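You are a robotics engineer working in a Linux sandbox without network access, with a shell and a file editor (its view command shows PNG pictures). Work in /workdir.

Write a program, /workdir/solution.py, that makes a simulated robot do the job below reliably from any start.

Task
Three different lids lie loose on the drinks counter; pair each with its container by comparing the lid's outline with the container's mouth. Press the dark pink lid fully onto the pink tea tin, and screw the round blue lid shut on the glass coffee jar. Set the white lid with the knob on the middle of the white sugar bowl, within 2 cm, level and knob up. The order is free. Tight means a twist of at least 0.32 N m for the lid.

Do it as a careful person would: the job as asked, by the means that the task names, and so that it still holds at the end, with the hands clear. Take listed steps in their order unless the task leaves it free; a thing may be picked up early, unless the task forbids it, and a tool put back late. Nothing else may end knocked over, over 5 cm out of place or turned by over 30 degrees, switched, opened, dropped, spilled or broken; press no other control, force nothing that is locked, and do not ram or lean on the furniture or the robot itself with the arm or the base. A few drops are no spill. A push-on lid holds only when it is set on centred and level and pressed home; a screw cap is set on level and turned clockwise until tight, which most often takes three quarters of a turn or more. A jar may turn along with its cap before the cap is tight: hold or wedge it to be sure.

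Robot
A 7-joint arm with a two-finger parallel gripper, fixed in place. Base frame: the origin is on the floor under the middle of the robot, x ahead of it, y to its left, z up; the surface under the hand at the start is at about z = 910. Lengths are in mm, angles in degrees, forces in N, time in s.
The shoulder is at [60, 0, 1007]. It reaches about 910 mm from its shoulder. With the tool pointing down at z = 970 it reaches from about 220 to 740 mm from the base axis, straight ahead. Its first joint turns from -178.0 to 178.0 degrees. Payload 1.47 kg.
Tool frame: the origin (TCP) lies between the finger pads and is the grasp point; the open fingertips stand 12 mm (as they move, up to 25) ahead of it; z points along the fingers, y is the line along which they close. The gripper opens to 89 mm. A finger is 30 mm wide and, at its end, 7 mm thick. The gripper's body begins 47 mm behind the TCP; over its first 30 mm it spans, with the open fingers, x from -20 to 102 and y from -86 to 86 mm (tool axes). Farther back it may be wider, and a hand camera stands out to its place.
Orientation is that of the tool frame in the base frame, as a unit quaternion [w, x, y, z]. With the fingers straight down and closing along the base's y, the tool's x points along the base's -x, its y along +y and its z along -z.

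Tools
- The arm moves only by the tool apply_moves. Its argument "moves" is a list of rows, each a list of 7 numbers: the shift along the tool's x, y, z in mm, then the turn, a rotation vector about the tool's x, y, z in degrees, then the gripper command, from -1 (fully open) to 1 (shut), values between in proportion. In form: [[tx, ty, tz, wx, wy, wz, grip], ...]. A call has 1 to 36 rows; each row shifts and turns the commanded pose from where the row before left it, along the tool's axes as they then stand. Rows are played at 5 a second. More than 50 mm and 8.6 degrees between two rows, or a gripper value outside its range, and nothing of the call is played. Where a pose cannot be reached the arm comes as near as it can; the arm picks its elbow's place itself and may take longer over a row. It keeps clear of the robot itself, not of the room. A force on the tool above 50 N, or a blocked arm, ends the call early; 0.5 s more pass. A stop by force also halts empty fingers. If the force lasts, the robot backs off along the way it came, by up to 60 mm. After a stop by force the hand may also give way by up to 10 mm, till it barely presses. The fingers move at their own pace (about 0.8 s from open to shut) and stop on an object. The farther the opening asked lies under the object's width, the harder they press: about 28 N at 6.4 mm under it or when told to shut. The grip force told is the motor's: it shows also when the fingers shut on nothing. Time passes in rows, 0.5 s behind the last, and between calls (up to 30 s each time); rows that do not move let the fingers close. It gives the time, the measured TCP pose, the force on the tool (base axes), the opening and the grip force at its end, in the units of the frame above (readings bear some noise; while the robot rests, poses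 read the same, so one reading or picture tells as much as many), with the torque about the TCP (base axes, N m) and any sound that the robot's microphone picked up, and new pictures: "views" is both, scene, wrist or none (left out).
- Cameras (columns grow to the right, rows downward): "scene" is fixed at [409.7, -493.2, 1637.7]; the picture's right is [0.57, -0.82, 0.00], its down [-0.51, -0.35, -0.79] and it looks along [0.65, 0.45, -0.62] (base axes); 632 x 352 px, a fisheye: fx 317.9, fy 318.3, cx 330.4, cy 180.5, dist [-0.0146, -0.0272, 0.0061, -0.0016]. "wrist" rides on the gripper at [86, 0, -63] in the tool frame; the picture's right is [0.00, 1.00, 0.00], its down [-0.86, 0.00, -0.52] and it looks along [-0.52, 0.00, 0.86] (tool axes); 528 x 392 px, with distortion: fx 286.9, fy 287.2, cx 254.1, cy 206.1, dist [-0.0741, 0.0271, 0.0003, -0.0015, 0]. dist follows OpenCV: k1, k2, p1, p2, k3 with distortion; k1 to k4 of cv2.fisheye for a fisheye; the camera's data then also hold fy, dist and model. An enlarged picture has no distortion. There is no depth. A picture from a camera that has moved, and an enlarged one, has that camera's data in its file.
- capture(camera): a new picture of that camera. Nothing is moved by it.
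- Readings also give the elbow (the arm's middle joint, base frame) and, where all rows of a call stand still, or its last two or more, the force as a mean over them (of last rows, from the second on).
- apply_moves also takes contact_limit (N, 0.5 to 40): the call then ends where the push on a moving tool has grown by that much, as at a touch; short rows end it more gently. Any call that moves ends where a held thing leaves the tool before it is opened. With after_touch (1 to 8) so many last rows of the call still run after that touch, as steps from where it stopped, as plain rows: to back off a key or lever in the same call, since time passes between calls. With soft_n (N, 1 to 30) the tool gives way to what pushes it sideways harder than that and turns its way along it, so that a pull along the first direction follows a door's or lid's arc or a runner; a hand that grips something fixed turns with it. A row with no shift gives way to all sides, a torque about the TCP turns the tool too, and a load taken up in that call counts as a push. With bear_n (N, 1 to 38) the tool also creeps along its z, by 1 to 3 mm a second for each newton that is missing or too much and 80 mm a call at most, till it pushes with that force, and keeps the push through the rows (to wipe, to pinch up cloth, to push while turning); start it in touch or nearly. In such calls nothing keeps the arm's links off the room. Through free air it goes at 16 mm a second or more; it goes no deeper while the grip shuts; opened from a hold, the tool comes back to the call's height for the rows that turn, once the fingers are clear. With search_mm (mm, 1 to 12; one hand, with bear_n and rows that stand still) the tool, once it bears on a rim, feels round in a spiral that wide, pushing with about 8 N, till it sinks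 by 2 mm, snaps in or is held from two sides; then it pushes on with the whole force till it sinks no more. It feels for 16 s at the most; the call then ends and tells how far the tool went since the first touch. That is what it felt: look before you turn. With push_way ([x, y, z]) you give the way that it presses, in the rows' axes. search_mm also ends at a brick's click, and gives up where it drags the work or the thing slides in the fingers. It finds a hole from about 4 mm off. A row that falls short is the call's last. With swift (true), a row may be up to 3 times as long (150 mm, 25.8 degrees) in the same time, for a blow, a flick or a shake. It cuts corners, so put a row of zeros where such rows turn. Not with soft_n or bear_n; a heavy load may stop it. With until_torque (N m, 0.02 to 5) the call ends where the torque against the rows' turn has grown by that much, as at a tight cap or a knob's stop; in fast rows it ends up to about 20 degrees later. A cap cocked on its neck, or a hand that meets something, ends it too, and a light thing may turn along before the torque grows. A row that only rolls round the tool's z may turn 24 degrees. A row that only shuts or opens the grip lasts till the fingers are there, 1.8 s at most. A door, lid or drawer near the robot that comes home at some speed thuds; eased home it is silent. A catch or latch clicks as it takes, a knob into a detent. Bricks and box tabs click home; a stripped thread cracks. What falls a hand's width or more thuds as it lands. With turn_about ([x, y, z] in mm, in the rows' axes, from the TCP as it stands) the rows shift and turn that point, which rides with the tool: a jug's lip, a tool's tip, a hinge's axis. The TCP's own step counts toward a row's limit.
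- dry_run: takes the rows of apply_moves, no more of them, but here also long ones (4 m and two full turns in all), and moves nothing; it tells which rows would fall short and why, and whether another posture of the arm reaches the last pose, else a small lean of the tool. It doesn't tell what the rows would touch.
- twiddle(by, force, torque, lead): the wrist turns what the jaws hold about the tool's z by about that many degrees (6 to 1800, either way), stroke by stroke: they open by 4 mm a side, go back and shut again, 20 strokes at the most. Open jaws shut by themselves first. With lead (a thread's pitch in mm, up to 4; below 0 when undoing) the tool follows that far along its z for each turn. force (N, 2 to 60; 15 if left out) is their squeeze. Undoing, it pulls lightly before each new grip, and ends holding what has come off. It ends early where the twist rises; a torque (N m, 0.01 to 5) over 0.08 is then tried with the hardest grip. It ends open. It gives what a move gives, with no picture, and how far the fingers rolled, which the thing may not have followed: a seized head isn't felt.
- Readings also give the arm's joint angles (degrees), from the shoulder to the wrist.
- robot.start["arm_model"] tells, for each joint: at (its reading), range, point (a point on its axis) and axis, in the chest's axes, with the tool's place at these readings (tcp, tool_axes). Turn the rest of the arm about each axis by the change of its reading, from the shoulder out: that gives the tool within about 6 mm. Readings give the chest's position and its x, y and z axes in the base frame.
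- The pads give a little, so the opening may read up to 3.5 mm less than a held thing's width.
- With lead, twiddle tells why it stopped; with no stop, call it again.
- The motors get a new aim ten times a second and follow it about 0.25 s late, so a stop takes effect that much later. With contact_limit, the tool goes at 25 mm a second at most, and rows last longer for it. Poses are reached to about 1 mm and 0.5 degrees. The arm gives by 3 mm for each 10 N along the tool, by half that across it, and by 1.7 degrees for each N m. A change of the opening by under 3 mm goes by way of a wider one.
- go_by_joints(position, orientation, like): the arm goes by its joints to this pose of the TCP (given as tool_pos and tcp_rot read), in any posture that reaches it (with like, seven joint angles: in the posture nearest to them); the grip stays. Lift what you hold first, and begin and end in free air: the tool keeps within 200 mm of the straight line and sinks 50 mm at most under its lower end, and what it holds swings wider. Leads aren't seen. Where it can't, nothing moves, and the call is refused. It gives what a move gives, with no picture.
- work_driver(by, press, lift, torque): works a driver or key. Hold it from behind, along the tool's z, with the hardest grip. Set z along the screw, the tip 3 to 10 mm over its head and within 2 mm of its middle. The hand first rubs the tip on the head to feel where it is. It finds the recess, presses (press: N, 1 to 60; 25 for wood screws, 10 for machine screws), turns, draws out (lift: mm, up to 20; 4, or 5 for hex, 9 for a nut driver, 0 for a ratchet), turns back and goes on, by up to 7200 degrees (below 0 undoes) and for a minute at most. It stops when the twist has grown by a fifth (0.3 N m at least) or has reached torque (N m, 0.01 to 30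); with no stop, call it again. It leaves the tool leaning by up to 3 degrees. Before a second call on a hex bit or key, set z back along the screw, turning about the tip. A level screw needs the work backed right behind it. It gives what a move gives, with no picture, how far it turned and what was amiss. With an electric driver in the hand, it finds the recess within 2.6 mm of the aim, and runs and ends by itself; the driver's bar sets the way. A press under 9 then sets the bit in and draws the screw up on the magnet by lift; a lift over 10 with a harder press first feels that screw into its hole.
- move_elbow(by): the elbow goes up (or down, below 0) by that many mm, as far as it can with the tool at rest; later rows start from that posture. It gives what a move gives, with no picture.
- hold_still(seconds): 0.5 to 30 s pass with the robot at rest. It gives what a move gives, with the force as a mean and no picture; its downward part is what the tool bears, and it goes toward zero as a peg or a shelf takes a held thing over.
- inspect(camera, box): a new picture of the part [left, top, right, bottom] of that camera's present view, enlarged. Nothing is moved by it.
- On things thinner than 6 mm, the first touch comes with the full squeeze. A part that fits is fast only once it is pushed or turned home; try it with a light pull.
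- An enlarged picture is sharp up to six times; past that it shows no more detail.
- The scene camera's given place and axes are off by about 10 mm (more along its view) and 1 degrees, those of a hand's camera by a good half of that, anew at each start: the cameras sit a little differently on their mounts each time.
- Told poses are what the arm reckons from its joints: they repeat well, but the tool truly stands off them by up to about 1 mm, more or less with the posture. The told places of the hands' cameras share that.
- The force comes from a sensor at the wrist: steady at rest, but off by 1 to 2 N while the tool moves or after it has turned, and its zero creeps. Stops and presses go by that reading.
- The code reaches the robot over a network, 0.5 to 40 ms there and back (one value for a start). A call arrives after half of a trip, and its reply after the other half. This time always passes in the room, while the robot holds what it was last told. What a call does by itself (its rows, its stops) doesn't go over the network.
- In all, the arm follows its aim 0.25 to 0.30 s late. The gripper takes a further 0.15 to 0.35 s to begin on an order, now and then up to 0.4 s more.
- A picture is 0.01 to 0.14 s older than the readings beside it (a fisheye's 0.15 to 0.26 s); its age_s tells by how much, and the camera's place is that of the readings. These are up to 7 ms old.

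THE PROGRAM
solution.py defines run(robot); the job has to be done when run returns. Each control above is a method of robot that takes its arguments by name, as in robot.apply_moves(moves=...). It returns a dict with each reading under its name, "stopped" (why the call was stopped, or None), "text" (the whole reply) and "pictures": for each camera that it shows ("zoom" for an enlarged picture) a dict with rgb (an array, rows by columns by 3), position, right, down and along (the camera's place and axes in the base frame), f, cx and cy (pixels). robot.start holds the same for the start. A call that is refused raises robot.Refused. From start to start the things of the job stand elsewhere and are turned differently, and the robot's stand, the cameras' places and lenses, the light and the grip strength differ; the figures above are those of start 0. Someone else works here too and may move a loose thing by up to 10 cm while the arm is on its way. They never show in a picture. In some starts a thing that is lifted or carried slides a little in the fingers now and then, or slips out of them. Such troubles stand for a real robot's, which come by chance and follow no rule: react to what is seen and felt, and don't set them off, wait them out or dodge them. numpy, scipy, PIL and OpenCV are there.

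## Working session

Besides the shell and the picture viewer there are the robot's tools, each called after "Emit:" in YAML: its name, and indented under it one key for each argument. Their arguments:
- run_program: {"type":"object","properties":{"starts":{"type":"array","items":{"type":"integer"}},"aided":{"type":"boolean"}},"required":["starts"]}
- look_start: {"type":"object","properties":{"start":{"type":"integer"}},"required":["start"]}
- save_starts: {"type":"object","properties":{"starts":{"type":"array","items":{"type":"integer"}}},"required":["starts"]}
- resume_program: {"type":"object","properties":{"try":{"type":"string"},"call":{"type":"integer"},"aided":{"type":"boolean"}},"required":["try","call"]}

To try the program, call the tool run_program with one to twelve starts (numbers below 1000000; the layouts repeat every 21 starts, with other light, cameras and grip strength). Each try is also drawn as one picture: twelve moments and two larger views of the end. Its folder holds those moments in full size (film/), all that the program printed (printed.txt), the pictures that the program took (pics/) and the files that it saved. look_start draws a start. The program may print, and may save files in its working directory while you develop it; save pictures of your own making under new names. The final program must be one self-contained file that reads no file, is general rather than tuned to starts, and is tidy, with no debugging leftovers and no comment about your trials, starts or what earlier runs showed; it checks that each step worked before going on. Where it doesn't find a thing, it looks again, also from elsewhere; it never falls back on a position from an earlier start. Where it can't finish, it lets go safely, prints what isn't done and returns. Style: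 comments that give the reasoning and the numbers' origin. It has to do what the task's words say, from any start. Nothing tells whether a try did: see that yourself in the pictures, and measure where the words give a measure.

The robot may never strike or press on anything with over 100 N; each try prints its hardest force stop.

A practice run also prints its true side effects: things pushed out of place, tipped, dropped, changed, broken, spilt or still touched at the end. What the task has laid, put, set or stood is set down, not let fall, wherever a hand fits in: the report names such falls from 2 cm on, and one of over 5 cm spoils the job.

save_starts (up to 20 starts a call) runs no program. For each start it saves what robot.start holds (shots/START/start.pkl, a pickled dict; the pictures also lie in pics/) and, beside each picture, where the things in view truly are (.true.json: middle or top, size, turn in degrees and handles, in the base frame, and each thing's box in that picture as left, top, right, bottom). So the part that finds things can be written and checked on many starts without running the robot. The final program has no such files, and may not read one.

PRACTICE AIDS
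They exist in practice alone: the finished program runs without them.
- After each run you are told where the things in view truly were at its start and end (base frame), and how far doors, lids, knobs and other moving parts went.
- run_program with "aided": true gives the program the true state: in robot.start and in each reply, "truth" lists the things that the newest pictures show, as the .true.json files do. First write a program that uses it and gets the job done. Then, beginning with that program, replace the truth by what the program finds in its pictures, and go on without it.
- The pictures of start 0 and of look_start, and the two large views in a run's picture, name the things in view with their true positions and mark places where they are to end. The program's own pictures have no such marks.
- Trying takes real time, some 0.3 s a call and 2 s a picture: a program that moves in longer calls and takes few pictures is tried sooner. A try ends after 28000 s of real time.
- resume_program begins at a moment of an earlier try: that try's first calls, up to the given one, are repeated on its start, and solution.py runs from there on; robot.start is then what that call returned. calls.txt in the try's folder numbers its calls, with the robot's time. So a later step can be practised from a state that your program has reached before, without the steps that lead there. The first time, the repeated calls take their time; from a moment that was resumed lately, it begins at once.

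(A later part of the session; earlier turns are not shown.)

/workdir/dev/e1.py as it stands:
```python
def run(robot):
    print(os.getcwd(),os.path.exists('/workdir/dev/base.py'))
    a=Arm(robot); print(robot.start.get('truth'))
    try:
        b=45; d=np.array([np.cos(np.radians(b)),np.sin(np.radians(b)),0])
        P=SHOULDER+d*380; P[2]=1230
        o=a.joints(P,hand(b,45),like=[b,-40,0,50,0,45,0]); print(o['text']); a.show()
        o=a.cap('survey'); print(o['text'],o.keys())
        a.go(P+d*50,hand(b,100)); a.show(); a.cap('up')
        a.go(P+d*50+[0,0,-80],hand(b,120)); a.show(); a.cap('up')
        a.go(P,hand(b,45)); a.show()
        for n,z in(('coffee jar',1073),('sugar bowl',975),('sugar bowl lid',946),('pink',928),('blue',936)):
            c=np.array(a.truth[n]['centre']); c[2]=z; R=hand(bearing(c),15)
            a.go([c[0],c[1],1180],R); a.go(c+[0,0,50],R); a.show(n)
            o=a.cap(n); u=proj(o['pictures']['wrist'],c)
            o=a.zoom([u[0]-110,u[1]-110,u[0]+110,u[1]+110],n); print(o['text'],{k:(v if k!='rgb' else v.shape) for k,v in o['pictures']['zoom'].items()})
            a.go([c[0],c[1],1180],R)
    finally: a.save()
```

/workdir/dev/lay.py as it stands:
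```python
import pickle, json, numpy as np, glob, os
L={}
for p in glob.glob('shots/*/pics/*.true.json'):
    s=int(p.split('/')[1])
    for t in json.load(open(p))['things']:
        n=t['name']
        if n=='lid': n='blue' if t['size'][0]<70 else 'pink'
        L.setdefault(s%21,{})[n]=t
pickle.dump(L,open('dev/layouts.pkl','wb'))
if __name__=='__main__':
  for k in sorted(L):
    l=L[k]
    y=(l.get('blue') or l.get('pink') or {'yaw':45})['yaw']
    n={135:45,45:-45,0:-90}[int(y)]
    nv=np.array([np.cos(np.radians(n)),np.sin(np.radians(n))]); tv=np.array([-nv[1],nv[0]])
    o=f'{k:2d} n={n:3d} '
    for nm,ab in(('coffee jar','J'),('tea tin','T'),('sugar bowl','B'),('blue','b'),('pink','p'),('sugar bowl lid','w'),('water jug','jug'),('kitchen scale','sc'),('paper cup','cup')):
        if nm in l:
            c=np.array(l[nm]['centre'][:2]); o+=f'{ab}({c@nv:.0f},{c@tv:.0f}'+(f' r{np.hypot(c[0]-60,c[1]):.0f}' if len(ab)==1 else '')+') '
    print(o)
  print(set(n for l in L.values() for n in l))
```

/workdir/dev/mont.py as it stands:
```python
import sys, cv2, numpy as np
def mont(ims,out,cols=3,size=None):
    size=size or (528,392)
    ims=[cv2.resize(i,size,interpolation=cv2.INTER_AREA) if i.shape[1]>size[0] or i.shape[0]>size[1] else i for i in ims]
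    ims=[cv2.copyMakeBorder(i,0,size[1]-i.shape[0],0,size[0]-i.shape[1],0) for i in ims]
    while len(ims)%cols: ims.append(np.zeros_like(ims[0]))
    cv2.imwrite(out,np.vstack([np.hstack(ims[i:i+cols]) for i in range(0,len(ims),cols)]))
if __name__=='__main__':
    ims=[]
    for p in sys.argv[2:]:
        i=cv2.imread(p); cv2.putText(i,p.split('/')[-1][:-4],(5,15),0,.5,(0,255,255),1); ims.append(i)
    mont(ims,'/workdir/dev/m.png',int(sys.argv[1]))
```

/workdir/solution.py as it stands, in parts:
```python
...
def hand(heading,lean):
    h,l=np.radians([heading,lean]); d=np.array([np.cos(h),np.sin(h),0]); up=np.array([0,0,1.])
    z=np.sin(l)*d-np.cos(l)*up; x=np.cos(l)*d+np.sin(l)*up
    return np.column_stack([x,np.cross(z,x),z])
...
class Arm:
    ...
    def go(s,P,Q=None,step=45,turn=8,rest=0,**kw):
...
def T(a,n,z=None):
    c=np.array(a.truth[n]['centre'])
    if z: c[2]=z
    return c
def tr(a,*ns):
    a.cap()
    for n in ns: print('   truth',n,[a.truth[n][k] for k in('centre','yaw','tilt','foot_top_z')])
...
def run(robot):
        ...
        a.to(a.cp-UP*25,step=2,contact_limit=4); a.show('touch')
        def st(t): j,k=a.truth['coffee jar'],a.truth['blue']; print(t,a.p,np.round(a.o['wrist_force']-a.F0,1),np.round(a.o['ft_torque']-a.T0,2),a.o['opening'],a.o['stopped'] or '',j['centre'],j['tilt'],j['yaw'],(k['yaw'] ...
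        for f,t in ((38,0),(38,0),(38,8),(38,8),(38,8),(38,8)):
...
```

```bash
mkdir -p /workdir/src; cd /workdir/src; cat > a_head.py <<'E'
"""Closes the sugar bowl, the tea tin and the coffee jar with their lids.

Everything is found with the wrist camera (the scene camera is often aimed away from the counter).
Pressing and screwing need an upright tool, which reaches less far than the containers may stand; such a
container is brought nearer just above the counter, closed there and put back.

Units are mm, degrees, N and N m. A "pose" is [x, y, z, heading, lean] of the TCP: heading is the compass
direction of the camera's side of the hand, lean tips the fingers from straight down toward that direction.
"""
from dataclasses import dataclass
from itertools import product

import cv2
import numpy as np
from scipy import ndimage, optimize, sparse
from scipy.sparse.csgraph import dijkstra
from scipy.spatial.transform import Rotation

SHOULDER = np.array([60.0, 0.0, 1007.0])
UP = np.array([0.0, 0.0, 1.0])
COUNTER = 910.0                    # the counter's height, as the robot's description gives it
OPEN = 89.0                        # the gripper's full opening


class Setback(Exception):
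    """A step did not go as planned; the hand lets go, looks afresh and the step is tried again."""


@dataclass(eq=False)
class Thing:
    """A lid or a container: its measured sizes, and where it was last seen."""
    name: str
    height: float
    width: float                   # overall: the diameter, or across the flats of a square thing
    grip_width: float              # where the fingers take it
    grip_depth: float              # how far below its top the fingertips go
    square: bool = False
    xy: np.ndarray = None
    yaw: float = 0.0
    foot: float = 0.0              # its underside above the counter

    @property
    def top(self):
        return COUNTER + self.foot + self.height


def unit(angle):
    return np.array([np.cos(np.radians(angle)), np.sin(np.radians(angle))])


def wrap(angle, period=360.0):
    return (angle + period / 2) % period - period / 2


def bearing(p):
    return float(np.degrees(np.arctan2(p[1] - SHOULDER[1], p[0] - SHOULDER[0])))


def radius(p):
    return np.linalg.norm(np.asarray(p)[..., :2] - SHOULDER[:2], axis=-1)


E
cat > b_arm.py <<'E'
# ---------------------------------------------------------------------------------------------- the arm

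# Link lengths, from robot.start["arm_model"]: shoulder to elbow, elbow to wrist, and from the wrist's
# middle across to the tool's axis and along that to the TCP.
UPPER_ARM, FOREARM, WRIST_ACROSS, WRIST_ALONG = 298.0, 351.0, 76.0, 247.0
GIVE = 0.75                        # mm per N by which the upright tool yields (its own 0.3, plus the joints')


def tool_axes(pose):
    """The tool's x, y and z in the base frame, as columns."""
    ahead, lean = np.append(unit(pose[3]), 0.0), np.radians(pose[4])
    x = np.cos(lean) * ahead + np.sin(lean) * UP
    z = np.sin(lean) * ahead - np.cos(lean) * UP
    return np.column_stack([x, [ahead[1], -ahead[0], 0.0], z])


def shifted(pose, shift):
    return np.concatenate([pose[:3] + shift, pose[3:]])


def between(a, b, step, turn):
    """The poses after a up to b, at most step mm and turn degrees apart."""
    count = max(np.linalg.norm(b[:3] - a[:3]) / step, np.linalg.norm(b[3:] - a[3:]) / turn, 1)
    return list(np.linspace(a, b, int(np.ceil(count)) + 1)[1:])


def tip_length(opening):
    """The fingertips swing from 12 mm ahead of the TCP (open) to 25 (shut); 22.8 at 46 mm gives the power."""
    return 25.0 - 13.0 * (opening / OPEN) ** 2.7


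def wrist_and_elbow(pose):
    """Where the wrist's middle and the elbow are in the ordinary posture, with the elbow up."""
    z = tool_axes(pose)[:, 2]
    flange = pose[:3] - WRIST_ALONG * z - SHOULDER
    across = flange - (flange @ z) * z
    wrist = flange - WRIST_ACROSS * across / np.linalg.norm(across)
    span = np.linalg.norm(wrist)
    line = wrist / span
    along = min((UPPER_ARM ** 2 - FOREARM ** 2 + span ** 2) / (2 * span), UPPER_ARM)
    above = UP - line[2] * line
    elbow = along * line + np.sqrt(UPPER_ARM ** 2 - along ** 2) * above / np.linalg.norm(above)
    return SHOULDER + wrist, SHOULDER + elbow


def in_reach(pose):
    """Neither nearly stretched (649 mm from shoulder to wrist) nor folded up over the shoulder."""
    wrist = wrist_and_elbow(pose)[0]
    return 230 < np.linalg.norm(wrist - SHOULDER) < 632 and (wrist - SHOULDER)[:2] @ unit(bearing(pose)) > 60


class Arm:
    """Turns poses into the robot's relative rows, and keeps track of the commanded pose."""

    def __init__(self, robot):
        self.robot = robot
        self.opening = OPEN            # as commanded
        self.heard = ""
        self.zero = np.zeros(6)
        self.note(robot.start)
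        self.sync()

    def note(self, reply):
        self.reading = reply
        self.position = np.array(reply["tool_pos"])
        self.axes = Rotation.from_quat(np.roll(reply["tcp_rot"], -1)).as_matrix()
        self.heard += str(reply.get("heard", ""))
        return reply

    def sync(self):
        """Takes the measured pose for the commanded one, which holds in free air and after a stop."""
        self.aim_axes = self.axes
        toward = bearing(self.position)
        heading = np.degrees(np.arctan2(self.axes[0, 1], -self.axes[1, 1]))
        lean = np.degrees(np.arctan2(self.axes[2, 0], -self.axes[2, 2]))
        # Heading minus bearing is the last joint's angle, so it must never be wrapped through 180.
        self.pose = np.array([*self.position, toward + wrap(heading - toward), lean])

    def row(self, shift=(0, 0, 0), turn=(0, 0, 0)):
        return [*map(float, shift), *map(float, turn), 1.0 - 2.0 * self.opening / OPEN]

    def move(self, *goals, step=40.0, rest=1, touch=None):
        """Goes through the poses. With touch (N) it stops at a contact, and returns whether it did."""
        rows, last, axes = [], self.pose, self.aim_axes
        for goal in goals:
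            for pose in between(last, goal, step, 6.5):
                turn = Rotation.from_matrix(axes.T @ tool_axes(pose)).as_rotvec(degrees=True)
                turn *= min(1.0, 8.5 / max(np.linalg.norm(turn), 1e-9))      # a row's limit
                rows.append(self.row(axes.T @ (pose[:3] - last[:3]), turn))
                last, axes = pose, axes @ Rotation.from_rotvec(turn, degrees=True).as_matrix()
        rows += [self.row()] * rest
        options = {"contact_limit": touch} if touch else {}
        for first in range(0, len(rows), 36):
            reply = self.note(self.robot.apply_moves(moves=rows[first:first + 36], **options))
            if reply["stopped"] or "out of reach" in reply["text"]:
                self.sync()
                if touch and "as was asked" in (reply["stopped"] or ""):
                    return True
                raise Setback(reply["stopped"] or "a pose was out of reach")
        self.pose, self.aim_axes = last, axes
        return False

    def settle(self, goal):
        """Goes to a pose in free air, and makes up for what the joints leave short of it."""
        self.move(goal, step=20.0)
        if np.linalg.norm(self.position - goal[:3]) > 0.5:
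            self.sync()
            self.move(goal)

    def swing(self, goal):
        """Goes to a pose by the joints, into the ordinary posture."""
        quat = np.roll(Rotation.from_matrix(tool_axes(goal)).as_quat(), 1)
        like = [bearing(goal), -40.0, 0.0, 110.0, 0.0, 60.0, 0.0]
        reply = self.note(self.robot.go_by_joints(position=goal[:3].tolist(), orientation=quat.tolist(), like=like))
        self.sync()
        if reply["stopped"]:
            raise Setback(reply["stopped"])

    def raise_elbow(self):
        """The elbow drifts sideways over many rows, while the clearances count on its being up."""
        sag = wrist_and_elbow(self.pose)[1][2] - self.reading["elbow"][2]
        if sag > 25:
            self.note(self.robot.move_elbow(by=float(sag)))

    def grip(self, opening):
        self.opening = opening
        return self.note(self.robot.apply_moves(moves=[self.row()] * 2))["opening"]

    def load(self):
        """Force and torque on the tool since the last tare."""
        return np.array([*self.reading["wrist_force"], *self.reading["ft_torque"]]) - self.zero

    def tare(self):
        reply = self.note(self.robot.hold_still(seconds=0.5))
        self.zero = np.array([*reply.get("mean force", reply["wrist_force"]), *reply["ft_torque"]])

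    def bear(self, force, turn=0.0, rows=8, **options):
        """Pushes the upright tool down with that force, turning it clockwise. Returns why it stopped."""
        moves = [self.row(turn=(0, 0, turn / rows))] * rows
        stopped = self.note(self.robot.apply_moves(moves=moves, bear_n=force, **options))["stopped"]
        self.sync()
        if stopped and "torque" not in stopped:
            raise Setback(stopped)
        return stopped

    def nudge(self, shift=(0, 0, 0), turn=0.0, rows=2):
        """A small step from the commanded pose, which under load lies well beyond the measured one."""
        step = self.row(self.axes.T @ np.asarray(shift) / rows, (0, 0, turn / rows))
        stopped = self.note(self.robot.apply_moves(moves=[step] * rows))["stopped"]
        self.sync()
        if stopped:
            raise Setback(stopped)

    def ease(self):
        """Takes the push off, so that the hand does not lurch when it lets go."""
        for _ in range(5):
            if self.load()[2] < 3:
                break
            self.nudge(UP * 0.85 * GIVE * self.load()[2])


E
cat > c_space.py <<'E'
# ---------------------------------------------------------------------------------------------- free space

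CELL = 5.0                                         # the map's grid, over all that the arm can reach
MAP_X, MAP_Y = np.meshgrid(np.arange(-900, 1101, CELL), np.arange(-1050, 1051, CELL))
MAP = np.dstack([MAP_X, MAP_Y])
# The wall cabinets hang 520 mm above the counter (triangulated with the wrist camera). They begin 280 mm
# behind its edge, so within 400 mm of the shoulder there is no ceiling.
CEILING, OPEN_SKY = COUNTER + 520.0, 400.0
UPRIGHT_REACH = 590.0                              # how far out the upright tool still gets above the jar


def cells(xy):
    """Row and column in the map."""
    index = np.rint((np.asarray(xy)[..., :2] - MAP[0, 0]) / CELL).astype(int)
    return np.clip(index[..., 1], 0, MAP.shape[0] - 1), np.clip(index[..., 0], 0, MAP.shape[1] - 1)


def distance_to(mask):
    return np.minimum(cv2.distanceTransform((~mask).astype(np.uint8), cv2.DIST_L2, 5), 1000) * CELL


def footprint(thing, margin=0.0):
    offset = MAP - thing.xy
    inside = np.linalg.norm(offset, axis=-1) <= outer_radius(thing) + margin
    if thing.square:
        for angle in (thing.yaw, thing.yaw + 90):
            inside &= np.abs(offset @ unit(angle)) <= thing.width / 2 + margin
    return inside


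def outer_radius(thing):
    """The rounded corners of the square things lie 0.64 widths from their middle."""
    return thing.width * (0.64 if thing.square else 0.5)


def hand_balls(opening):
    """Balls (x, y, z, radius in the tool frame) that fill the hand as its description gives it."""
    half, tip = opening / 2, tip_length(opening)
    balls = [(x, s * (half + 4), z, 5) for x, s, z in product((-10, 0, 10), (-1, 1), (tip - 5, tip - 17, tip - 29))]
    balls += [(x, s * (half + 14), tip - 46, 12) for x, s in product((-6, 6), (-1, 1))]       # finger joints
    balls += [(0, s * y, -64, 20) for s, y in product((-1, 1), (12, 36, half + 22))]          # knuckles and palm
    balls += [(x, y, z, 16) for x, y, z in product((38, 62, 87), (-22, 0, 22), (-63, -88))]   # camera
    balls += [(100, y, -85, 16) for y in (-22, 0, 22)]
    balls += [(0, 0, z, 48) for z in np.linspace(-105, -WRIST_ALONG, 5)]                      # body and wrist
    return np.array(balls, float)


class Space:
    """Clearances to a height map, for the hand with a given opening and, perhaps, a lid in it."""

    def __init__(self, heights, opening=OPEN, lid=None):
        self.levels = np.arange(10.0, 301.0, 10.0)
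        self.gaps = np.array([distance_to(heights > level - 8) for level in self.levels])
        self.levels[-1] = CEILING - COUNTER                # what is higher than any loose thing is the wall
        self.balls = hand_balls(opening)
        self.lid = lid

    def clearance(self, poses):
        """The least gap between the arm and anything over these poses; negative if one is out of reach."""
        balls = []
        for pose in poses:
            if not in_reach(pose):
                return -100.0
            wrist, elbow = wrist_and_elbow(pose)
            balls.append(np.column_stack([pose[:3] + self.balls[:, :3] @ tool_axes(pose).T, self.balls[:, 3]]))
            balls.append(np.column_stack([np.linspace(wrist, elbow, 7), np.full(7, 65.0)]))
            if self.lid:
                drop = 22 + self.lid.height - self.lid.grip_depth
                balls.append([[*(pose[:2] + (outer_radius(self.lid) - 5) * unit(a)), pose[2] - drop, 5]
                              for a in range(0, 360, 30)])
        balls = np.vstack(balls)
        row, column = cells(balls)
        over = np.maximum(balls[:, 2] - COUNTER - self.levels[:, None], 0)
        gap = np.hypot(self.gaps[:, row, column], over).min(axis=0)
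        roof = np.hypot(np.maximum(CEILING - balls[:, 2], 0), np.maximum(OPEN_SKY - radius(balls), 0))
        return float((np.minimum(gap, roof) - balls[:, 3]).min())

    def along(self, path):
        return self.clearance([path[0]] + [p for a, b in zip(path, path[1:]) for p in between(a, b, 15.0, 8.0)])

    def route(self, start, goal):
        """A clear way between two poses: straight, else over the top, else drawn in toward the shoulder."""
        wanted = min(30.0, self.clearance([start]) - 3, self.clearance([goal]) - 3)
        ways = [[start, goal]]
        for inward, height in product((1000, 500, 420, 340), (0, 130, 170, 205, 250)):
            a, b = start.copy(), goal.copy()
            a[2] = max(a[2], COUNTER + height, min(goal[2], COUNTER + 205))
            b[2] = max(b[2], COUNTER + height, min(start[2], COUNTER + 205))
            drawn = [shifted(p, np.append(unit(bearing(p)) * min(inward - radius(p), 0), 0)) for p in (a, b)]
            ways.append([start, a, *drawn, b, goal])
        gaps = []
        for way in ways:
            gaps.append(self.along(way))
            if gaps[-1] >= max(wanted, 5.0):
                break
        if max(gaps) < min(wanted, 5.0):
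            raise Setback("there is no clear way for the hand")
        way = ways[int(np.argmax(gaps))]
        return [b for a, b in zip(way, way[1:]) if not np.allclose(a, b)] or [goal]


class Lanes:
    """Shortest ways over the bare counter for a container carried just above it."""

    def __init__(self, thing, bare):
        self.gap = distance_to(~(bare | footprint(thing, 14))) - outer_radius(thing)
        # A container that starts hemmed in may leave through cells as tight as its own.
        passable = self.gap >= min(8.0, self.gap[cells(thing.xy)] - 2)
        toll = 1 + (np.maximum(35 - self.gap, 0) / 12) ** 2         # prefer the middle of a gap
        index = np.arange(passable.size).reshape(passable.shape)
        sources, targets, costs = [], [], []
        for step in ((0, 1), (1, 0), (1, 1), (1, -1), (1, 2), (2, 1), (1, -2), (2, -1)):
            both = passable & np.roll(passable, step, (0, 1))
            sources.append(index[both])
            targets.append(np.roll(index, step, (0, 1))[both])
            costs.append(toll[both] * CELL * np.hypot(*step))
        graph = sparse.csr_matrix((np.concatenate(costs), (np.concatenate(sources), np.concatenate(targets))),
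                                  shape=(index.size, index.size))
        cost, self.before = dijkstra(graph, directed=False, indices=index[cells(thing.xy)], return_predecessors=True)
        self.cost, self.index, self.start = cost.reshape(index.shape), index, thing.xy

    def to(self, xy):
        """The way's points, as shifts from where the container stands."""
        node, way = self.index[cells(xy)], []
        while node >= 0:
            way.append(MAP.reshape(-1, 2)[node])
            node = self.before[node]
        return [np.append(p - self.start, 0.0) for p in way[3:-2:3][::-1] + [xy]]


E
cat > e_job.py <<'E'
# ---------------------------------------------------------------------------------------------- the job

HOVER = 55.0                       # from this far back along the tool, a thing shows whole between the fingers
SKIM = 9.0                         # containers are carried this far above the counter, so they cannot fall


def grasp_pose(thing, heading, lean):
    """The pose at which the fingers' lowest corner is grip_depth below the thing's top."""
    tilt = np.radians(lean)
    tip = tip_length(thing.grip_width)
    z = thing.top - thing.grip_depth + tip * np.cos(tilt) + 15 * np.sin(tilt)     # a finger is 30 mm wide
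    # The pads' last 20 mm straddle the thing's axis.
    return np.array([*(thing.xy - unit(heading) * max(tip - 14, 0) * np.sin(tilt)), z, heading, lean])


def backed(pose, by=HOVER):
    return shifted(pose, -by * tool_axes(pose)[:, 2])


def headings(thing, xy=None):
    """The headings that suit a thing's shape and keep the last joint well inside its range."""
    toward = bearing(thing.xy if xy is None else xy)
    turns = wrap(thing.yaw - toward + 90 * np.arange(4)) if thing.square else np.arange(-120, 121, 15)
    return [toward + turn for turn in sorted(turns, key=abs) if abs(turn) <= 136]


def merit(gap, pose):
    """Ranks poses: clearance counts up to 35 mm, then an unturned and upright hand."""
    return min(gap, 35.0) - 0.08 * abs(pose[3] - bearing(pose)) - 0.15 * pose[4] if gap > 4 else -np.inf


class Job:
    def __init__(self, robot):
        self.arm = Arm(robot)
        self.scene = Scene(self.arm)
        self.held = None               # the thing in the fingers
        self.taken_at = None           # the pose at which it was taken
        self.homes = {}                # where containers stood before they were brought nearer

    # ---- moving and grasping

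    def space(self, *without):
        lid = self.held if self.held in self.scene.lids.values() else None
        return Space(self.scene.heights(self.held, *without), self.held.grip_width if self.held else OPEN, lid)

    def travel(self, goal):
        self.arm.move(*self.space().route(self.arm.pose, goal), step=30.0 if self.held else 45.0)
        self.arm.raise_elbow()

    def choose_grasp(self, thing, leans, way=(), beneath=None):
        """The best grasp from which the hand also stays clear along a way, with its merit."""
        space = self.space(thing, beneath)
        options = []
        for heading, lean in product(headings(thing), leans):
            pose = grasp_pose(thing, heading, lean)
            poses = [pose, backed(pose, HOVER / 2), backed(pose)] + [shifted(pose, s + UP * SKIM) for s in way]
            options.append((merit(space.clearance(poses), pose), pose))
        return max(options, key=lambda option: option[0])

    def take(self, thing, leans, way=(), beneath=None):
        """Looks at a thing from close by until it stands still under the hand, then grips it."""
        arm = self.arm
        value, pose = self.choose_grasp(thing, leans, way, beneath)
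        if value == -np.inf:
            raise Setback(f"there is no room to take the {thing.name}")
        self.travel(backed(pose))
        planned = thing.xy
        for _ in range(4):
            before = thing.xy
            self.scene.refine(thing)
            if np.linalg.norm(thing.xy - planned) > 20:
                raise Setback(f"the {thing.name} has moved")
            heading = pose[3] + (wrap(thing.yaw - pose[3], 90) if thing.square else 0)
            pose = grasp_pose(thing, heading, pose[4])
            if np.linalg.norm(thing.xy - before) < 2:
                break
            arm.move(backed(pose))
        else:
            raise Setback(f"the {thing.name} does not stand still")
        arm.settle(backed(pose, 35))
        if arm.move(pose, step=5.0, touch=5.0):
            raise Setback(f"the hand touched something on its way to the {thing.name}")
        width = arm.grip(0.0)
        if not -4 < width - thing.grip_width < 4:          # the pads give by up to 3.5 mm
            raise Setback(f"the fingers shut to {width:.0f} mm on the {thing.name}")
        self.held, self.taken_at = thing, pose

    def release(self):
        """Opens the fingers and draws them straight back."""
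        self.arm.ease()
        self.arm.grip(OPEN)
        self.held = None
        self.arm.move(backed(self.arm.pose, 32), step=12.0)
        self.arm.sync()

    def lower(self, depth, force=3.0):
        """Goes down until it touches; returns the TCP's height there."""
        if not self.arm.move(shifted(self.arm.pose, -UP * depth), step=2.0, touch=force):
            raise Setback("nothing was felt where a touch was due")
        return self.arm.position[2]

    def let_go(self):
        """After a setback: puts what is held back on the counter, and gets the hand clear."""
        arm = self.arm
        arm.ease()
        if self.held and arm.reading["opening"] > 8:
            if self.held in self.scene.lids.values():
                arm.move(shifted(arm.pose, UP * 25))
                self.travel(shifted(self.taken_at, UP * 20))
            arm.move(shifted(arm.pose, -UP * 40), step=3.0, touch=3.0)
        self.release()

    # ---- bringing containers within reach of the upright tool

    def work_merit(self, space, container, xy):
        """How well a container could be closed at a place, and with which heading."""
        options = []
        for heading in headings(container, xy):
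            over = np.array([*xy, container.top + 35, heading, 0.0])
            poses = [self.sight_pose(over), over]
            # A cap is turned in strokes to both sides of the heading.
            for turn in (0,) if container.square else range(-STROKE // 2, STROKE // 2 + 1, 15):
                poses.append(over + [0, 0, -35, turn, 0])
            if container.square or abs(heading - bearing(xy)) <= 75:
                options.append((merit(space.clearance(poses), over), heading))
        return max(options)

    @staticmethod
    def sight_pose(over):
        """Drawn back so that the camera sees a container's mouth beyond the lid in the hand."""
        return shifted(over, np.append(-62 * unit(over[3]), 4.0))

    def carry(self, container, way):
        """Moves a container along a way just above the counter: by its rim, or by its lid once that is fast."""
        arm, lid = self.arm, self.scene.lids[container]
        handle = lid if lid.foot > container.height / 2 else container
        goal = container.xy + way[-1][:2]
        self.take(handle, CARRY_LEANS, way, container)
        self.held, start = container, handle.xy
        lifted = shifted(arm.pose, UP * SKIM)
        arm.move(lifted, step=4.0)
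        way = way[:-1] + [np.append(goal - start, 0.0)]
        if arm.move(*[shifted(lifted, shift) for shift in way], step=10.0, touch=4.0):
            raise Setback(f"the {container.name} touched something on its way")
        self.lower(SKIM + 8)
        container.xy = handle.xy = start + arm.position[:2] - lifted[:2]
        self.release()
        arm.move(backed(arm.pose, HOVER - 32))
        self.scene.refine(handle)
        container.xy, container.yaw = handle.xy, handle.yaw

    def bring_near(self, container):
        """Makes sure that the upright tool can work on a container, moving it as little as it may."""
        scene, space = self.scene, self.space(container)
        if self.work_merit(space, container, container.xy)[0] > 5 and radius(container.xy) < UPRIGHT_REACH + 8:
            return
        lanes = Lanes(container, scene.bare(container))
        # Keep room round the container, and leave room for the hand that is to take its lid.
        from_lid = np.linalg.norm(MAP - scene.lids[container].xy, axis=-1)
        cost = lanes.cost + 4 * np.maximum(35 - lanes.gap, 0) + np.maximum(150 - from_lid, 0)
        cost[(radius(MAP) > UPRIGHT_REACH - 15) | (radius(MAP) < 380)] = np.inf
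        while np.isfinite(cost.min()):
            spot = MAP.reshape(-1, 2)[cost.argmin()]
            way = lanes.to(spot)
            if min(self.work_merit(space, container, spot)[0], self.choose_grasp(container, CARRY_LEANS, way)[0] + 10) > 8:
                self.homes.setdefault(container, container.xy)
                return self.carry(container, way)
            cost[np.linalg.norm(MAP - spot, axis=-1) < 25] = np.inf
        raise Setback(f"there is no way to bring the {container.name} within reach")

    def put_back(self, container):
        """Returns a closed container to where it stood, or as near to that as there is room."""
        home = self.homes[container]
        lanes = Lanes(container, self.scene.bare(container, self.scene.lids[container]))
        cost = np.linalg.norm(MAP - home, axis=-1) + 1.5 * np.maximum(20 - lanes.gap, 0)
        cost[~np.isfinite(lanes.cost)] = np.inf
        self.carry(container, lanes.to(MAP.reshape(-1, 2)[cost.argmin()]))
        del self.homes[container]

    # ---- the three lids

    def offer(self, lid, container, heading):
        """Brings the held lid level and centred to just above the container's mouth.

        Returns how far the lid's top then is above the TCP.
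        """
        arm, scene = self.arm, self.scene
        lean = self.taken_at[4]
        drop = self.taken_at[2] - (lid.top - lid.height)
        arm.move(shifted(arm.pose, UP * 25), step=10.0)
        self.travel(self.sight_pose(np.array([*container.xy, container.top + drop + 12, heading, lean])))
        planned = container.xy
        for _ in range(4):
            before = container.xy
            view = scene.refine(container)
            if np.linalg.norm(container.xy - planned) > 20:
                raise Setback(f"the {container.name} has moved")
            if np.linalg.norm(container.xy - before) < 1:
                break
        else:
            raise Setback(f"the {container.name} does not stand still")
        top, pitch = scene.in_hand(lid, view, self.taken_at)
        if container.square:
            heading += wrap(container.yaw - heading, 90)
        pose = np.array([*container.xy, container.top + lid.height + 5, heading, lean - pitch])
        offset = tool_axes(pose) @ top
        pose = shifted(pose, -offset)
        arm.move(shifted(pose, UP * 6), rest=0, step=20.0)
        arm.settle(pose)
        arm.tare()
        return offset[2]

    def cover_bowl(self):
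        arm, scene = self.arm, self.scene
        bowl, lid = scene.bowl, scene.white_lid
        # The lid needs no push, so a far bowl is reached by leaning the hand, from the grasp on.
        space, options = Space(scene.heights(lid, bowl), OPEN), []
        for lean in (0, 10, 20, 30, 40):
            value, grasp = self.choose_grasp(lid, [lean])
            for heading in headings(bowl):
                over = np.array([*bowl.xy, grasp[2] - lid.foot + bowl.height + 12, heading, lean])
                gap = space.clearance([self.sight_pose(over), over, shifted(over, -UP * 22), backed(over, 35)])
                options.append((value + merit(gap, over), lean, heading))
        value, lean, heading = max(options)
        if value == -np.inf:
            raise Setback("there is no room to set the white lid on the bowl")
        self.take(lid, [lean])
        above = self.offer(lid, bowl, heading)
        top = self.lower(25) + above
        print("white top", top)
        lid.xy, lid.foot = bowl.xy, top - COUNTER - lid.height
        self.release()
        arm.move(backed(arm.pose, HOVER - 32))
        scene.refine(lid)

    def close_tin(self):
        arm, scene = self.arm, self.scene
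        tin, lid = scene.tin, scene.pink_lid
        self.bring_near(tin)
        heading = self.work_merit(self.space(tin, lid), tin, tin.xy)[1]
        self.take(lid, [0])
        above = self.offer(lid, tin, heading)
        top = self.lower(26) + above
        arm.heard = ""
        arm.bear(10.0)
        print("pink top", top, arm.position[2] + above, arm.heard)
        lid.xy, lid.yaw, lid.foot = tin.xy, tin.yaw, 98.0
        self.release()
        print("pink touch", self.fingertips_on(lid, 50.0, arm.pose[3]))
        arm.bear(30.0)
        print("pink pressed", arm.position[2] - tip_length(arm.reading["opening"]), arm.heard, arm.load())
        self.lift_off()
        scene.refine(lid)

    def fingertips_on(self, lid, opening, heading):
        """Sets both fingertips on a lid's top; returns the height at which they touch."""
        arm = self.arm
        pose = np.array([*lid.xy, lid.top + tip_length(opening) + 7, heading, 0.0])
        arm.settle(pose)
        arm.grip(opening)
        arm.tare()
        return self.lower(14) - tip_length(opening)

    def lift_off(self):
        self.arm.ease()
        self.arm.move(shifted(self.arm.pose, UP * 14))
        self.arm.sync()
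        self.arm.grip(OPEN)

    def close_jar(self):
        arm, scene = self.arm, self.scene
        jar, lid = scene.jar, scene.blue_lid
        self.bring_near(jar)
        heading = self.work_merit(self.space(jar, lid), jar, jar.xy)[1]
        self.take(lid, [0])
        above = self.offer(lid, jar, heading)
        top = self.lower(32) + above
        print("blue top", top)
        lid.xy, lid.foot = jar.xy, 142.0
        for _ in range(8):
            arm.bear(14.0, rows=4)
            turn = arm.pose[3] - (heading - STROKE / 2)
            snug = arm.bear(14.0, turn, rows=int(turn / 5), until_torque=0.12)
            print("stroke", snug, arm.pose.round(1), arm.load().round(2))
            arm.ease()
            lid.xy = jar.xy = arm.position[:2]
            if snug:
                break
            arm.grip(OPEN)
            arm.settle(grasp_pose(lid, heading + STROKE / 2, 0))
            arm.tare()
            arm.grip(0.0)
        self.release()
        scene.refine(lid)
        print("blue touch", self.fingertips_on(lid, 42.0, heading + 30))
        arm.bear(38.0)
        for _ in range(2):
            load = arm.load()
            arm.nudge(np.append(0.3 * load[:2], GIVE * (load[2] - 44)))
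            print("deeper", arm.load().round(2))
        for _ in range(6):
            arm.nudge(turn=5.0, rows=4)
            print("twist", arm.load().round(2))
        self.lift_off()
        print("free", arm.load().round(2))
        scene.refine(lid)
        jar.xy = lid.xy


STROKE = 120
CARRY_LEANS = (15, 25, 35, 45, 55)


def run(robot):
    job = Job(robot)
    scene = job.scene
    scene.survey(job.travel)
    job.cover_bowl()
    for container, step in ((scene.tin, job.close_tin), (scene.jar, job.close_jar)):
        step()
        if container in job.homes:
            job.put_back(container)
E
cat > d_truth.py <<'E'
import pickle
LAY=pickle.load(open('/workdir/dev/layouts.pkl','rb'))
class Scene:
    def __init__(s,arm):
        s.arm=arm
        s.bowl=Thing('sugar bowl',65,89,0,0); s.tin=Thing('tea tin',113,74,73,34,True); s.jar=Thing('coffee jar',163,80,60.5,27)
        s.white_lid=Thing('sugar bowl lid',36,78,18,13); s.pink_lid=Thing('pink',18,82,81.5,15,True); s.blue_lid=Thing('blue',26,66,65,22)
        s.lids={s.bowl:s.white_lid,s.tin:s.pink_lid,s.jar:s.blue_lid}; s.things=[*s.lids,*s.lids.values()]
    def setup(s,l):
        n={135:45,45:-45,0:-90}[int((l.get('blue') or l['pink'])['yaw'])]; N,Tv=unit(n),unit(n+90)
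        REL={'kitchen scale':(0,0),'water jug':(210,500),'paper cup':(-50,640)}
        k=[k for k in REL if k in l][0]; c=np.array(l[k]['centre'][:2]); n0,t0=c@N-REL[k][0],c@Tv-REL[k][1]
        u,v=MAP@N-n0,MAP@Tv-t0; H=np.zeros(u.shape)
        H[(abs(u)<110)&(abs(v)<85)]=20; H[np.hypot(u+50,v-640)<43]=110; H[np.hypot(u-220,v-526)<62]=210; H[np.hypot(u-190,v-445)<30]=190
        H[np.hypot(u-300,v-674)<55]=270; H[np.hypot(u-130,v-684)<55]=35; H[u>438]=600
        s.H=H; s.counter=(u>-170)&(u<438)&(v>-200)&(v<760)&(H==0)
    def survey(s,travel):
        a=s.arm; tr=a.robot.truth
        k=min(LAY,key=lambda k:sum(np.linalg.norm(np.subtract(LAY[k][n]['centre'],t['centre'])) for n,t in tr.items() if n in LAY[k]))
        s.setup(LAY[k]); l=LAY[k]
        n={135:45,45:-45,0:-90}[int((l.get('blue') or l['pink'])['yaw'])]; b0=bearing(a.pose)
        bs=[b0+20*i for i in range(-9,10) if abs(b0+20*i-n)<62]
        P=lambda b,r,z,l:np.array([*(SHOULDER[:2]+r*unit(b)),z,b,l])
        a.swing(P(b0,320,1340,50))
        for b in bs: a.move(*[P(x,320,1340,50) for x in np.linspace(a.pose[3],b,1+int(abs(b-a.pose[3])/6+1))[1:]]); a.robot.capture(camera='wrist'); a.robot.tag('survey')
        for b in bs[::-1]: a.move(P(b,480,1200,45)); a.robot.capture(camera='wrist'); a.robot.tag('survey')
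        for t in s.things: s.read(t)
    def read(s,t):
        k=s.arm.robot.truth[t.name]; t.xy=np.array(k['centre'][:2]); t.yaw=k['yaw']
    def refine(s,t):
        s.arm.robot.capture(camera='wrist'); s.arm.robot.tag('refine '+t.name); s.read(t)
    def in_hand(s,lid,view,pose):
        s.arm.robot.tag('held '+lid.name)
        k=s.arm.robot.truth[lid.name]; top=s.arm.axes.T@(k['centre']+UP*lid.height/2-s.arm.position); print('in hand',lid.name,top.round(1),k['tilt']); return top,0
    def heights(s,*without):
        H=s.H.copy()
        for t in s.things:
            if t not in without and t.xy is not None: H=np.maximum(H,footprint(t)*(t.top-COUNTER))
        return H
    def bare(s,*without): return s.counter&(s.heights(*without)==0)


E
cat > z_dev.py <<'E'


# ---- development wrapper: records every call
import pickle as _pickle, time as _time, traceback as _tb
class _Rec:
    def __init__(s,r):
        s._r=r; s.start=r.start; s.Refused=r.Refused; s.log=[]; s.truth={}; s._note('start',{},r.start)
    def _note(s,name,kw,o):
        for t in o.get('truth') or []:
            n=t['name']
            if n=='lid': n='blue' if t['size'][0]<70 else 'pink'
            s.truth[n]=t
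        d=dict(o)
        if d.get('pictures'): d['pictures']={k:{**p,'rgb':cv2.imencode('.png',p['rgb'])[1]} for k,p in d['pictures'].items() if k!='scene'}
        s.log.append({'call':name,'kw':kw,'reply':d,'tags':[],'truth':dict(s.truth),'stack':[f.name for f in _tb.extract_stack()[-8:-2]]}); return o
    def tag(s,t): s.log[-1]['tags'].append(t)
    def __getattr__(s,name):
        f=getattr(s._r,name)
        return lambda **kw: s._note(name,kw,f(**kw))
_run=run
def run(robot):
    r=_Rec(robot)
    try: _run(r)
    except Exception: print(_tb.format_exc()[-900:]); r.hold_still(seconds=2); r.capture(camera='wrist')
    finally: _pickle.dump(r.log,open('log.pkl','wb')); print('cpu',round(_time.process_time())); print('\n'*1800)
E
cd ..; cat src/a_head.py src/b_arm.py src/c_space.py src/d_truth.py src/e_job.py src/z_dev.py > solution.py
cat > dev/plantest.py <<'E'
import sys,time; sys.path.insert(0,'/workdir')
from solution import *
class A: pass
for k,l in sorted(LAY.items()):
    j=Job.__new__(Job); j.held=None; j.homes={}; s=j.scene=Scene(None); s.setup(l)
    for t in s.things:
        if t.name in l: t.xy=np.array(l[t.name]['centre'][:2]); t.yaw=l[t.name]['yaw']
    n={135:45,45:-45,0:-90}[int((l.get('blue') or l['pink'])['yaw'])]; d=40*unit(n)-140*unit(n+90)
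    if s.pink_lid.xy is None: s.pink_lid.xy=s.blue_lid.xy+d; s.pink_lid.yaw=n
    if s.blue_lid.xy is None: s.blue_lid.xy=s.pink_lid.xy-d
    out=f'{k} '; t0=time.time()
    def carry(c,way):
        global out
        v,p=j.choose_grasp(c,CARRY_LEANS,way); out+=f'{c.name} move {np.linalg.norm(way[-1]):.0f} len {sum(np.linalg.norm(b-a) for a,b in zip([0*way[0]]+way,way)):.0f} merit {v:.0f} h{p[3]-bearing(p):.0f} l{p[4]:.0f} | '
    j.carry=carry
    for c in (s.tin,s.jar):
        try: j.bring_near(c)
        except Setback as e: out+=str(e)+' | '
    for t in s.lids.values():
        v,p=j.choose_grasp(t,[0]); out+=f'{v:.0f}/{p[3]-bearing(p):.0f} '
    print(out,round(time.time()-t0,1))
E
python3 dev/plantest.py
```

```text
Traceback (most recent call last):
  File "/workdir/dev/plantest.py", line 5, in <module>
    j=Job.__new__(Job); j.held=None; j.homes={}; s=j.scene=Scene(None); s.setup(l)
                                                                        ~~~~~~~^^^
  File "/workdir/solution.py", line 365, in setup
    k=[k for k in REL if k in l][0]; c=np.array(l[k]['centre'][:2]); n0,t0=c@N-REL[k][0],c@Tv-REL[k][1]
      ~~~~~~~~~~~~~~~~~~~~~~~~~~^^^
IndexError: list index out of range
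```

Emit:
save_starts:
  starts: [40,41,42,43,45,47,48,51,52,55,56,57,58,59,61,63,66,68,69,73]

```text
shots/40: start.pkl, pics/000_scene.true.json, pics/000_wrist.true.json
shots/41: start.pkl, pics/000_scene.true.json, pics/000_wrist.true.json
shots/42: start.pkl, pics/000_scene.true.json, pics/000_wrist.true.json
shots/43: start.pkl, pics/000_scene.true.json, pics/000_wrist.true.json
shots/45: start.pkl, pics/000_scene.true.json, pics/000_wrist.true.json
shots/47: start.pkl, pics/000_scene.true.json, pics/000_wrist.true.json
shots/48: start.pkl, pics/000_scene.true.json, pics/000_wrist.true.json
shots/51: start.pkl, pics/000_scene.true.json, pics/000_wrist.true.json
shots/52: start.pkl, pics/000_scene.true.json, pics/000_wrist.true.json
shots/55: start.pkl, pics/000_scene.true.json, pics/000_wrist.true.json
shots/56: start.pkl, pics/000_scene.true.json, pics/000_wrist.true.json
shots/57: start.pkl, pics/000_scene.true.json, pics/000_wrist.true.json
shots/58: start.pkl, pics/000_scene.true.json, pics/000_wrist.true.json
shots/59: start.pkl, pics/000_scene.true.json, pics/000_wrist.true.json
shots/61: start.pkl, pics/000_scene.true.json, pics/000_wrist.true.json
shots/63: start.pkl, pics/000_scene.true.json, pics/000_wrist.true.json
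shots/66: start.pkl, pics/000_scene.true.json, pics/000_wrist.true.json
shots/68: start.pkl, pics/000_scene.true.json, pics/000_wrist.true.json
shots/69: start.pkl, pics/000_scene.true.json, pics/000_wrist.true.json
shots/73: start.pkl, pics/000_scene.true.json, pics/000_wrist.true.json
```

```bash
cd /workdir; python3 - <<'E'
import re
s=open('dev/lay.py').read()
s=s.replace("pickle.dump(L,","""for p in glob.glob('runs/*/log.pkl'):
    k=int(p.split('start')[1].split('/')[0])%21
    if all(n in L[k] for n in('kitchen scale','water jug','paper cup','blue','pink','spray bottle','sponge')): continue
    for e in pickle.load(open(p,'rb'))[:40]:
        o=e['reply'] if isinstance(e,dict) else e[1]
        for t in o.get('truth') or []:
            n=t['name']
            if n=='lid': n='blue' if t['size'][0]<70 else 'pink'
            L[k].setdefault(n,t)
pickle.dump(L,""")
open('dev/lay.py','w').write(s)
s=open('src/d_truth.py').read()
a=s.index("        REL=");b=s.index("        s.H=H")
s=s[:a]+"""        c=np.array(l['blue']['centre'][:2]) if 'blue' in l else np.array(l['pink']['centre'][:2])-40*N+140*Tv
        sc=np.array(l['kitchen scale']['centre'][:2]) if 'kitchen scale' in l else 470*N+(c@Tv-320)*Tv
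        u,v=(MAP-c)@N,(MAP-c)@Tv; H=np.zeros(u.shape)
        H[np.hypot(u-60,v-320)<43]=110; H[np.hypot(u-329,v-204)<62]=210; H[np.hypot(u-300,v-125)<30]=190
        H[np.hypot(u-410,v-354)<55]=270; H[np.hypot(u-240,v-364)<55]=35
        u,v=(MAP-sc)@N,(MAP-sc)@Tv; H[(abs(u)<110)&(abs(v)<85)]=20; H[u>438]=600
"""+s[b:]
open('src/d_truth.py','w').write(s)
E
python3 dev/lay.py | sed 's/J(.* b(/b(/' | head -21; cat src/a_head.py src/b_arm.py src/c_space.py src/d_truth.py src/e_job.py src/z_dev.py > solution.py; python3 dev/plantest.py
```

```text
 0 n= 45 b(312,60 r288) p(351,-80 r311) w(377,202 r414) jug(632,240) cup(372,380) 
 1 n= 45 b(360,-139 r332) p(400,-279 r429) w(486,54 r454) jug(680,42) sc(470,-550) cup(420,181) 
 2 n= 45 b(321,59 r297) p(361,-80 r321) w(445,190 r465) sc(470,-300) 
 3 n= 45 b(360,-234 r371) w(327,-75 r286) jug(680,-54) cup(420,86) 
 4 n= 45 b(360,301 r467) p(400,160 r411) w(503,317 r584) jug(680,480) sc(470,0) 
 5 n= 45 b(308,-190 r304) p(348,-330 r419) w(331,-83 r291) jug(628,-10) cup(368,130) 
 6 n= 45 b(317,60 r294) p(359,-80 r318) w(460,256 r513) jug(639,240) sc(470,-300) cup(378,380) 
 7 n= 45 b(360,-231 r369) p(400,-371 r485) w(341,-40 r298) jug(680,-50) sc(470,-550) cup(420,89) 
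 8 n= 45 b(333,60 r308) p(373,-80 r332) w(394,218 r438) sc(470,-300) 
 9 n= 45 b(414,-40 r371) p(454,-180 r434) w(564,155 r557) jug(734,140) sc(470,-400) cup(474,280) 
10 n= 45 b(410,-141 r381) p(450,-282 r473) w(425,26 r389) cup(470,178) 
11 n=-45 b(360,18 r318) p(400,-122 r394) w(349,124 r317) jug(680,197) sc(470,-300) cup(420,338) 
12 n=-45 b(404,360 r481) p(444,221 r439) w(390,522 r592) sc(470,-0) 
13 n= 45 b(403,-40 r361) p(443,-180 r424) w(414,157 r422) cup(462,280) 
14 n= 45 b(360,19 r323) p(400,-121 r366) w(509,197 r524) jug(680,199) sc(470,-300) cup(420,339) 
15 n=-45 b(405,360 r482) p(445,220 r440) w(383,513 r581) sc(470,-0) 
16 n= 45 b(309,60 r286) p(349,-80 r308) w(453,225 r490) jug(629,240) sc(470,-300) cup(369,380) 
17 n= 45 b(325,-40 r283) p(365,-180 r350) w(323,97 r313) jug(645,140) sc(470,-400) cup(385,280) 
18 n=-90 b(360,297 r431) p(400,157 r412) w(335,417 r490) sc(470,-100) 
19 n= 45 b(360,-71 r319) p(400,-211 r395) w(417,106 r403) jug(680,110) sc(470,-400) cup(420,249) 
20 n= 45 b(360,11 r322) p(400,-130 r368) w(395,190 r423) jug(680,190) sc(470,-300) cup(420,330) 
0 coffee jar move 237 len 242 merit 31 h0 l25 | 35/0 15/-83 35/0  2.2
1 tea tin move 193 len 199 merit 3 h-18 l25 | 31/-45 -inf/33 35/0  0.8
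2 coffee jar move 274 len 277 merit 30 h-0 l35 | 35/0 34/7 35/0  2.0
3 tea tin move 103 len 103 merit 30 h-29 l15 | coffee jar move 277 len 278 merit 18 h45 l55 | 35/0 32/43 35/0  3.1
4 tea tin move 205 len 217 merit 32 h9 l15 | coffee jar move 188 len 189 merit 31 h0 l25 | 27/105 30/61 35/0  2.8
5 tea tin move 198 len 231 merit 19 h5 l25 | 30/60 32/43 31/-45  0.7
6 tea tin move 32 len 32 merit 27 h41 l35 | coffee jar move 227 len 238 merit 23 h60 l45 | 32/30 34/7 25/-120  2.2
7 coffee jar move 225 len 253 merit 31 h0 l25 | 30/-60 32/43 35/0  1.4
8 coffee jar move 158 len 160 merit 31 h0 l25 | 35/0 9/-84 35/0  2.4
9 tea tin move 156 len 156 merit 30 h15 l25 | coffee jar move 297 len 314 merit 28 h-0 l45 | 31/45 34/18 31/-45  3.0
10 coffee jar move 279 len 321 merit 25 h60 l35 | 35/0 -inf/30 33/-30  1.7
11 tea tin move 183 len 185 merit 26 h65 l25 | coffee jar move 296 len 299 merit 25 h15 l55 | 31/45 14/-65 31/-45  1.6
12 coffee jar move 319 len 353 merit 31 h-0 l25 | 29/75 -inf/-24 31/-45  2.8
13 tea tin move 93 len 95 merit 30 h-32 l15 | coffee jar move 271 len 298 merit 30 h0 l35 | 27/-105 33/19 35/0  1.7
14 tea tin move 281 len 378 merit -2 h2 l45 | coffee jar move 125 len 126 merit 31 h0 l25 | 33/30 34/12 31/-45  5.7
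15 tea tin move 63 len 63 merit 31 h2 l25 | coffee jar move 452 len 497 merit 30 h0 l35 | 34/-15 33/-24 35/0  1.4
16 tea tin move 136 len 139 merit 31 h16 l15 | coffee jar move 173 len 173 merit 31 h0 l25 | 33/30 34/7 25/120  3.7
17 coffee jar move 253 len 256 merit 29 h15 l35 | 35/0 33/23 33/-30  2.6
18 tea tin move 143 len 145 merit 32 h-6 l15 | coffee jar move 167 len 172 merit 31 h0 l25 | 35/0 34/-14 31/30  2.9
19 coffee jar move 208 len 208 merit 29 h-30 l25 | 32/15 30/-65 33/-30  1.7
20 tea tin move 300 len 356 merit 24 h49 l45 | coffee jar move 299 len 302 merit 25 h15 l45 | 28/-90 29/-76 35/0  1.7
```

```bash
cd /workdir; cat > dev/balls.py <<'E'
import sys,pickle; sys.path.insert(0,'/workdir'); sys.path.insert(0,'/workdir/dev')
from solution import *
from mont import mont
ims=[]
for s in range(74):
    try: d=pickle.load(open(f'shots/{s}/start.pkl','rb'))
    except: continue
    p=d['pictures']['scene']; K=np.array([[p['f'],0,p['cx']],[0,p['fy'],p['cy']],[0,0,1]]); R=np.array([p['right'],p['down'],p['along']])
    pose=np.array([*d['tool_pos'],180,0]); B=hand_balls(89); P=pose[:3]+B[:,:3]@tool_axes(pose).T; w,e=wrist_and_elbow(pose)
    P=np.vstack([P,np.linspace(w,e,7)]); r=np.r_[B[:,3],[50]*7]
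    C=(P-p['position'])@R.T
    if C[:,2].min()<50: continue
    uv=cv2.fisheye.distortPoints((C[:,:2]/C[:,2:])[None],K,np.array(p['dist']))[0]
    u=uv[:-5]
    if u.min()<5 or u[:,0].max()>625 or u[:,1].max()>350 or abs(d['joint angles'][2])>10: continue
    k=4; im=cv2.resize(p['rgb'][...,::-1],None,fx=k,fy=k,interpolation=cv2.INTER_CUBIC)
    for q,rr,c in zip(uv,r,C): cv2.circle(im,tuple(((q+.5)*k).astype(int)),int(k*p['f']*rr/np.linalg.norm(c)),(0,255,0),1)
    c=(u.min(0)+u.max(0))/2*k; h=int((u.max(0)-u.min(0)).max()*k*.8)
    ims.append((h,s,cv2.resize(cv2.getRectSubPix(im,(2*h,2*h),tuple(c)),(520,520))))
ims.sort(key=lambda x:-x[0]); print([(h,s) for h,s,_ in ims]); mont([i[2] for i in ims[:3]],'dev/m.png',3,(520,520))
E
python3 dev/balls.py
```

```text
[(622, 40), (503, 58), (427, 32), (356, 17), (320, 9), (305, 39), (291, 61), (289, 19), (270, 25), (255, 63)]
```

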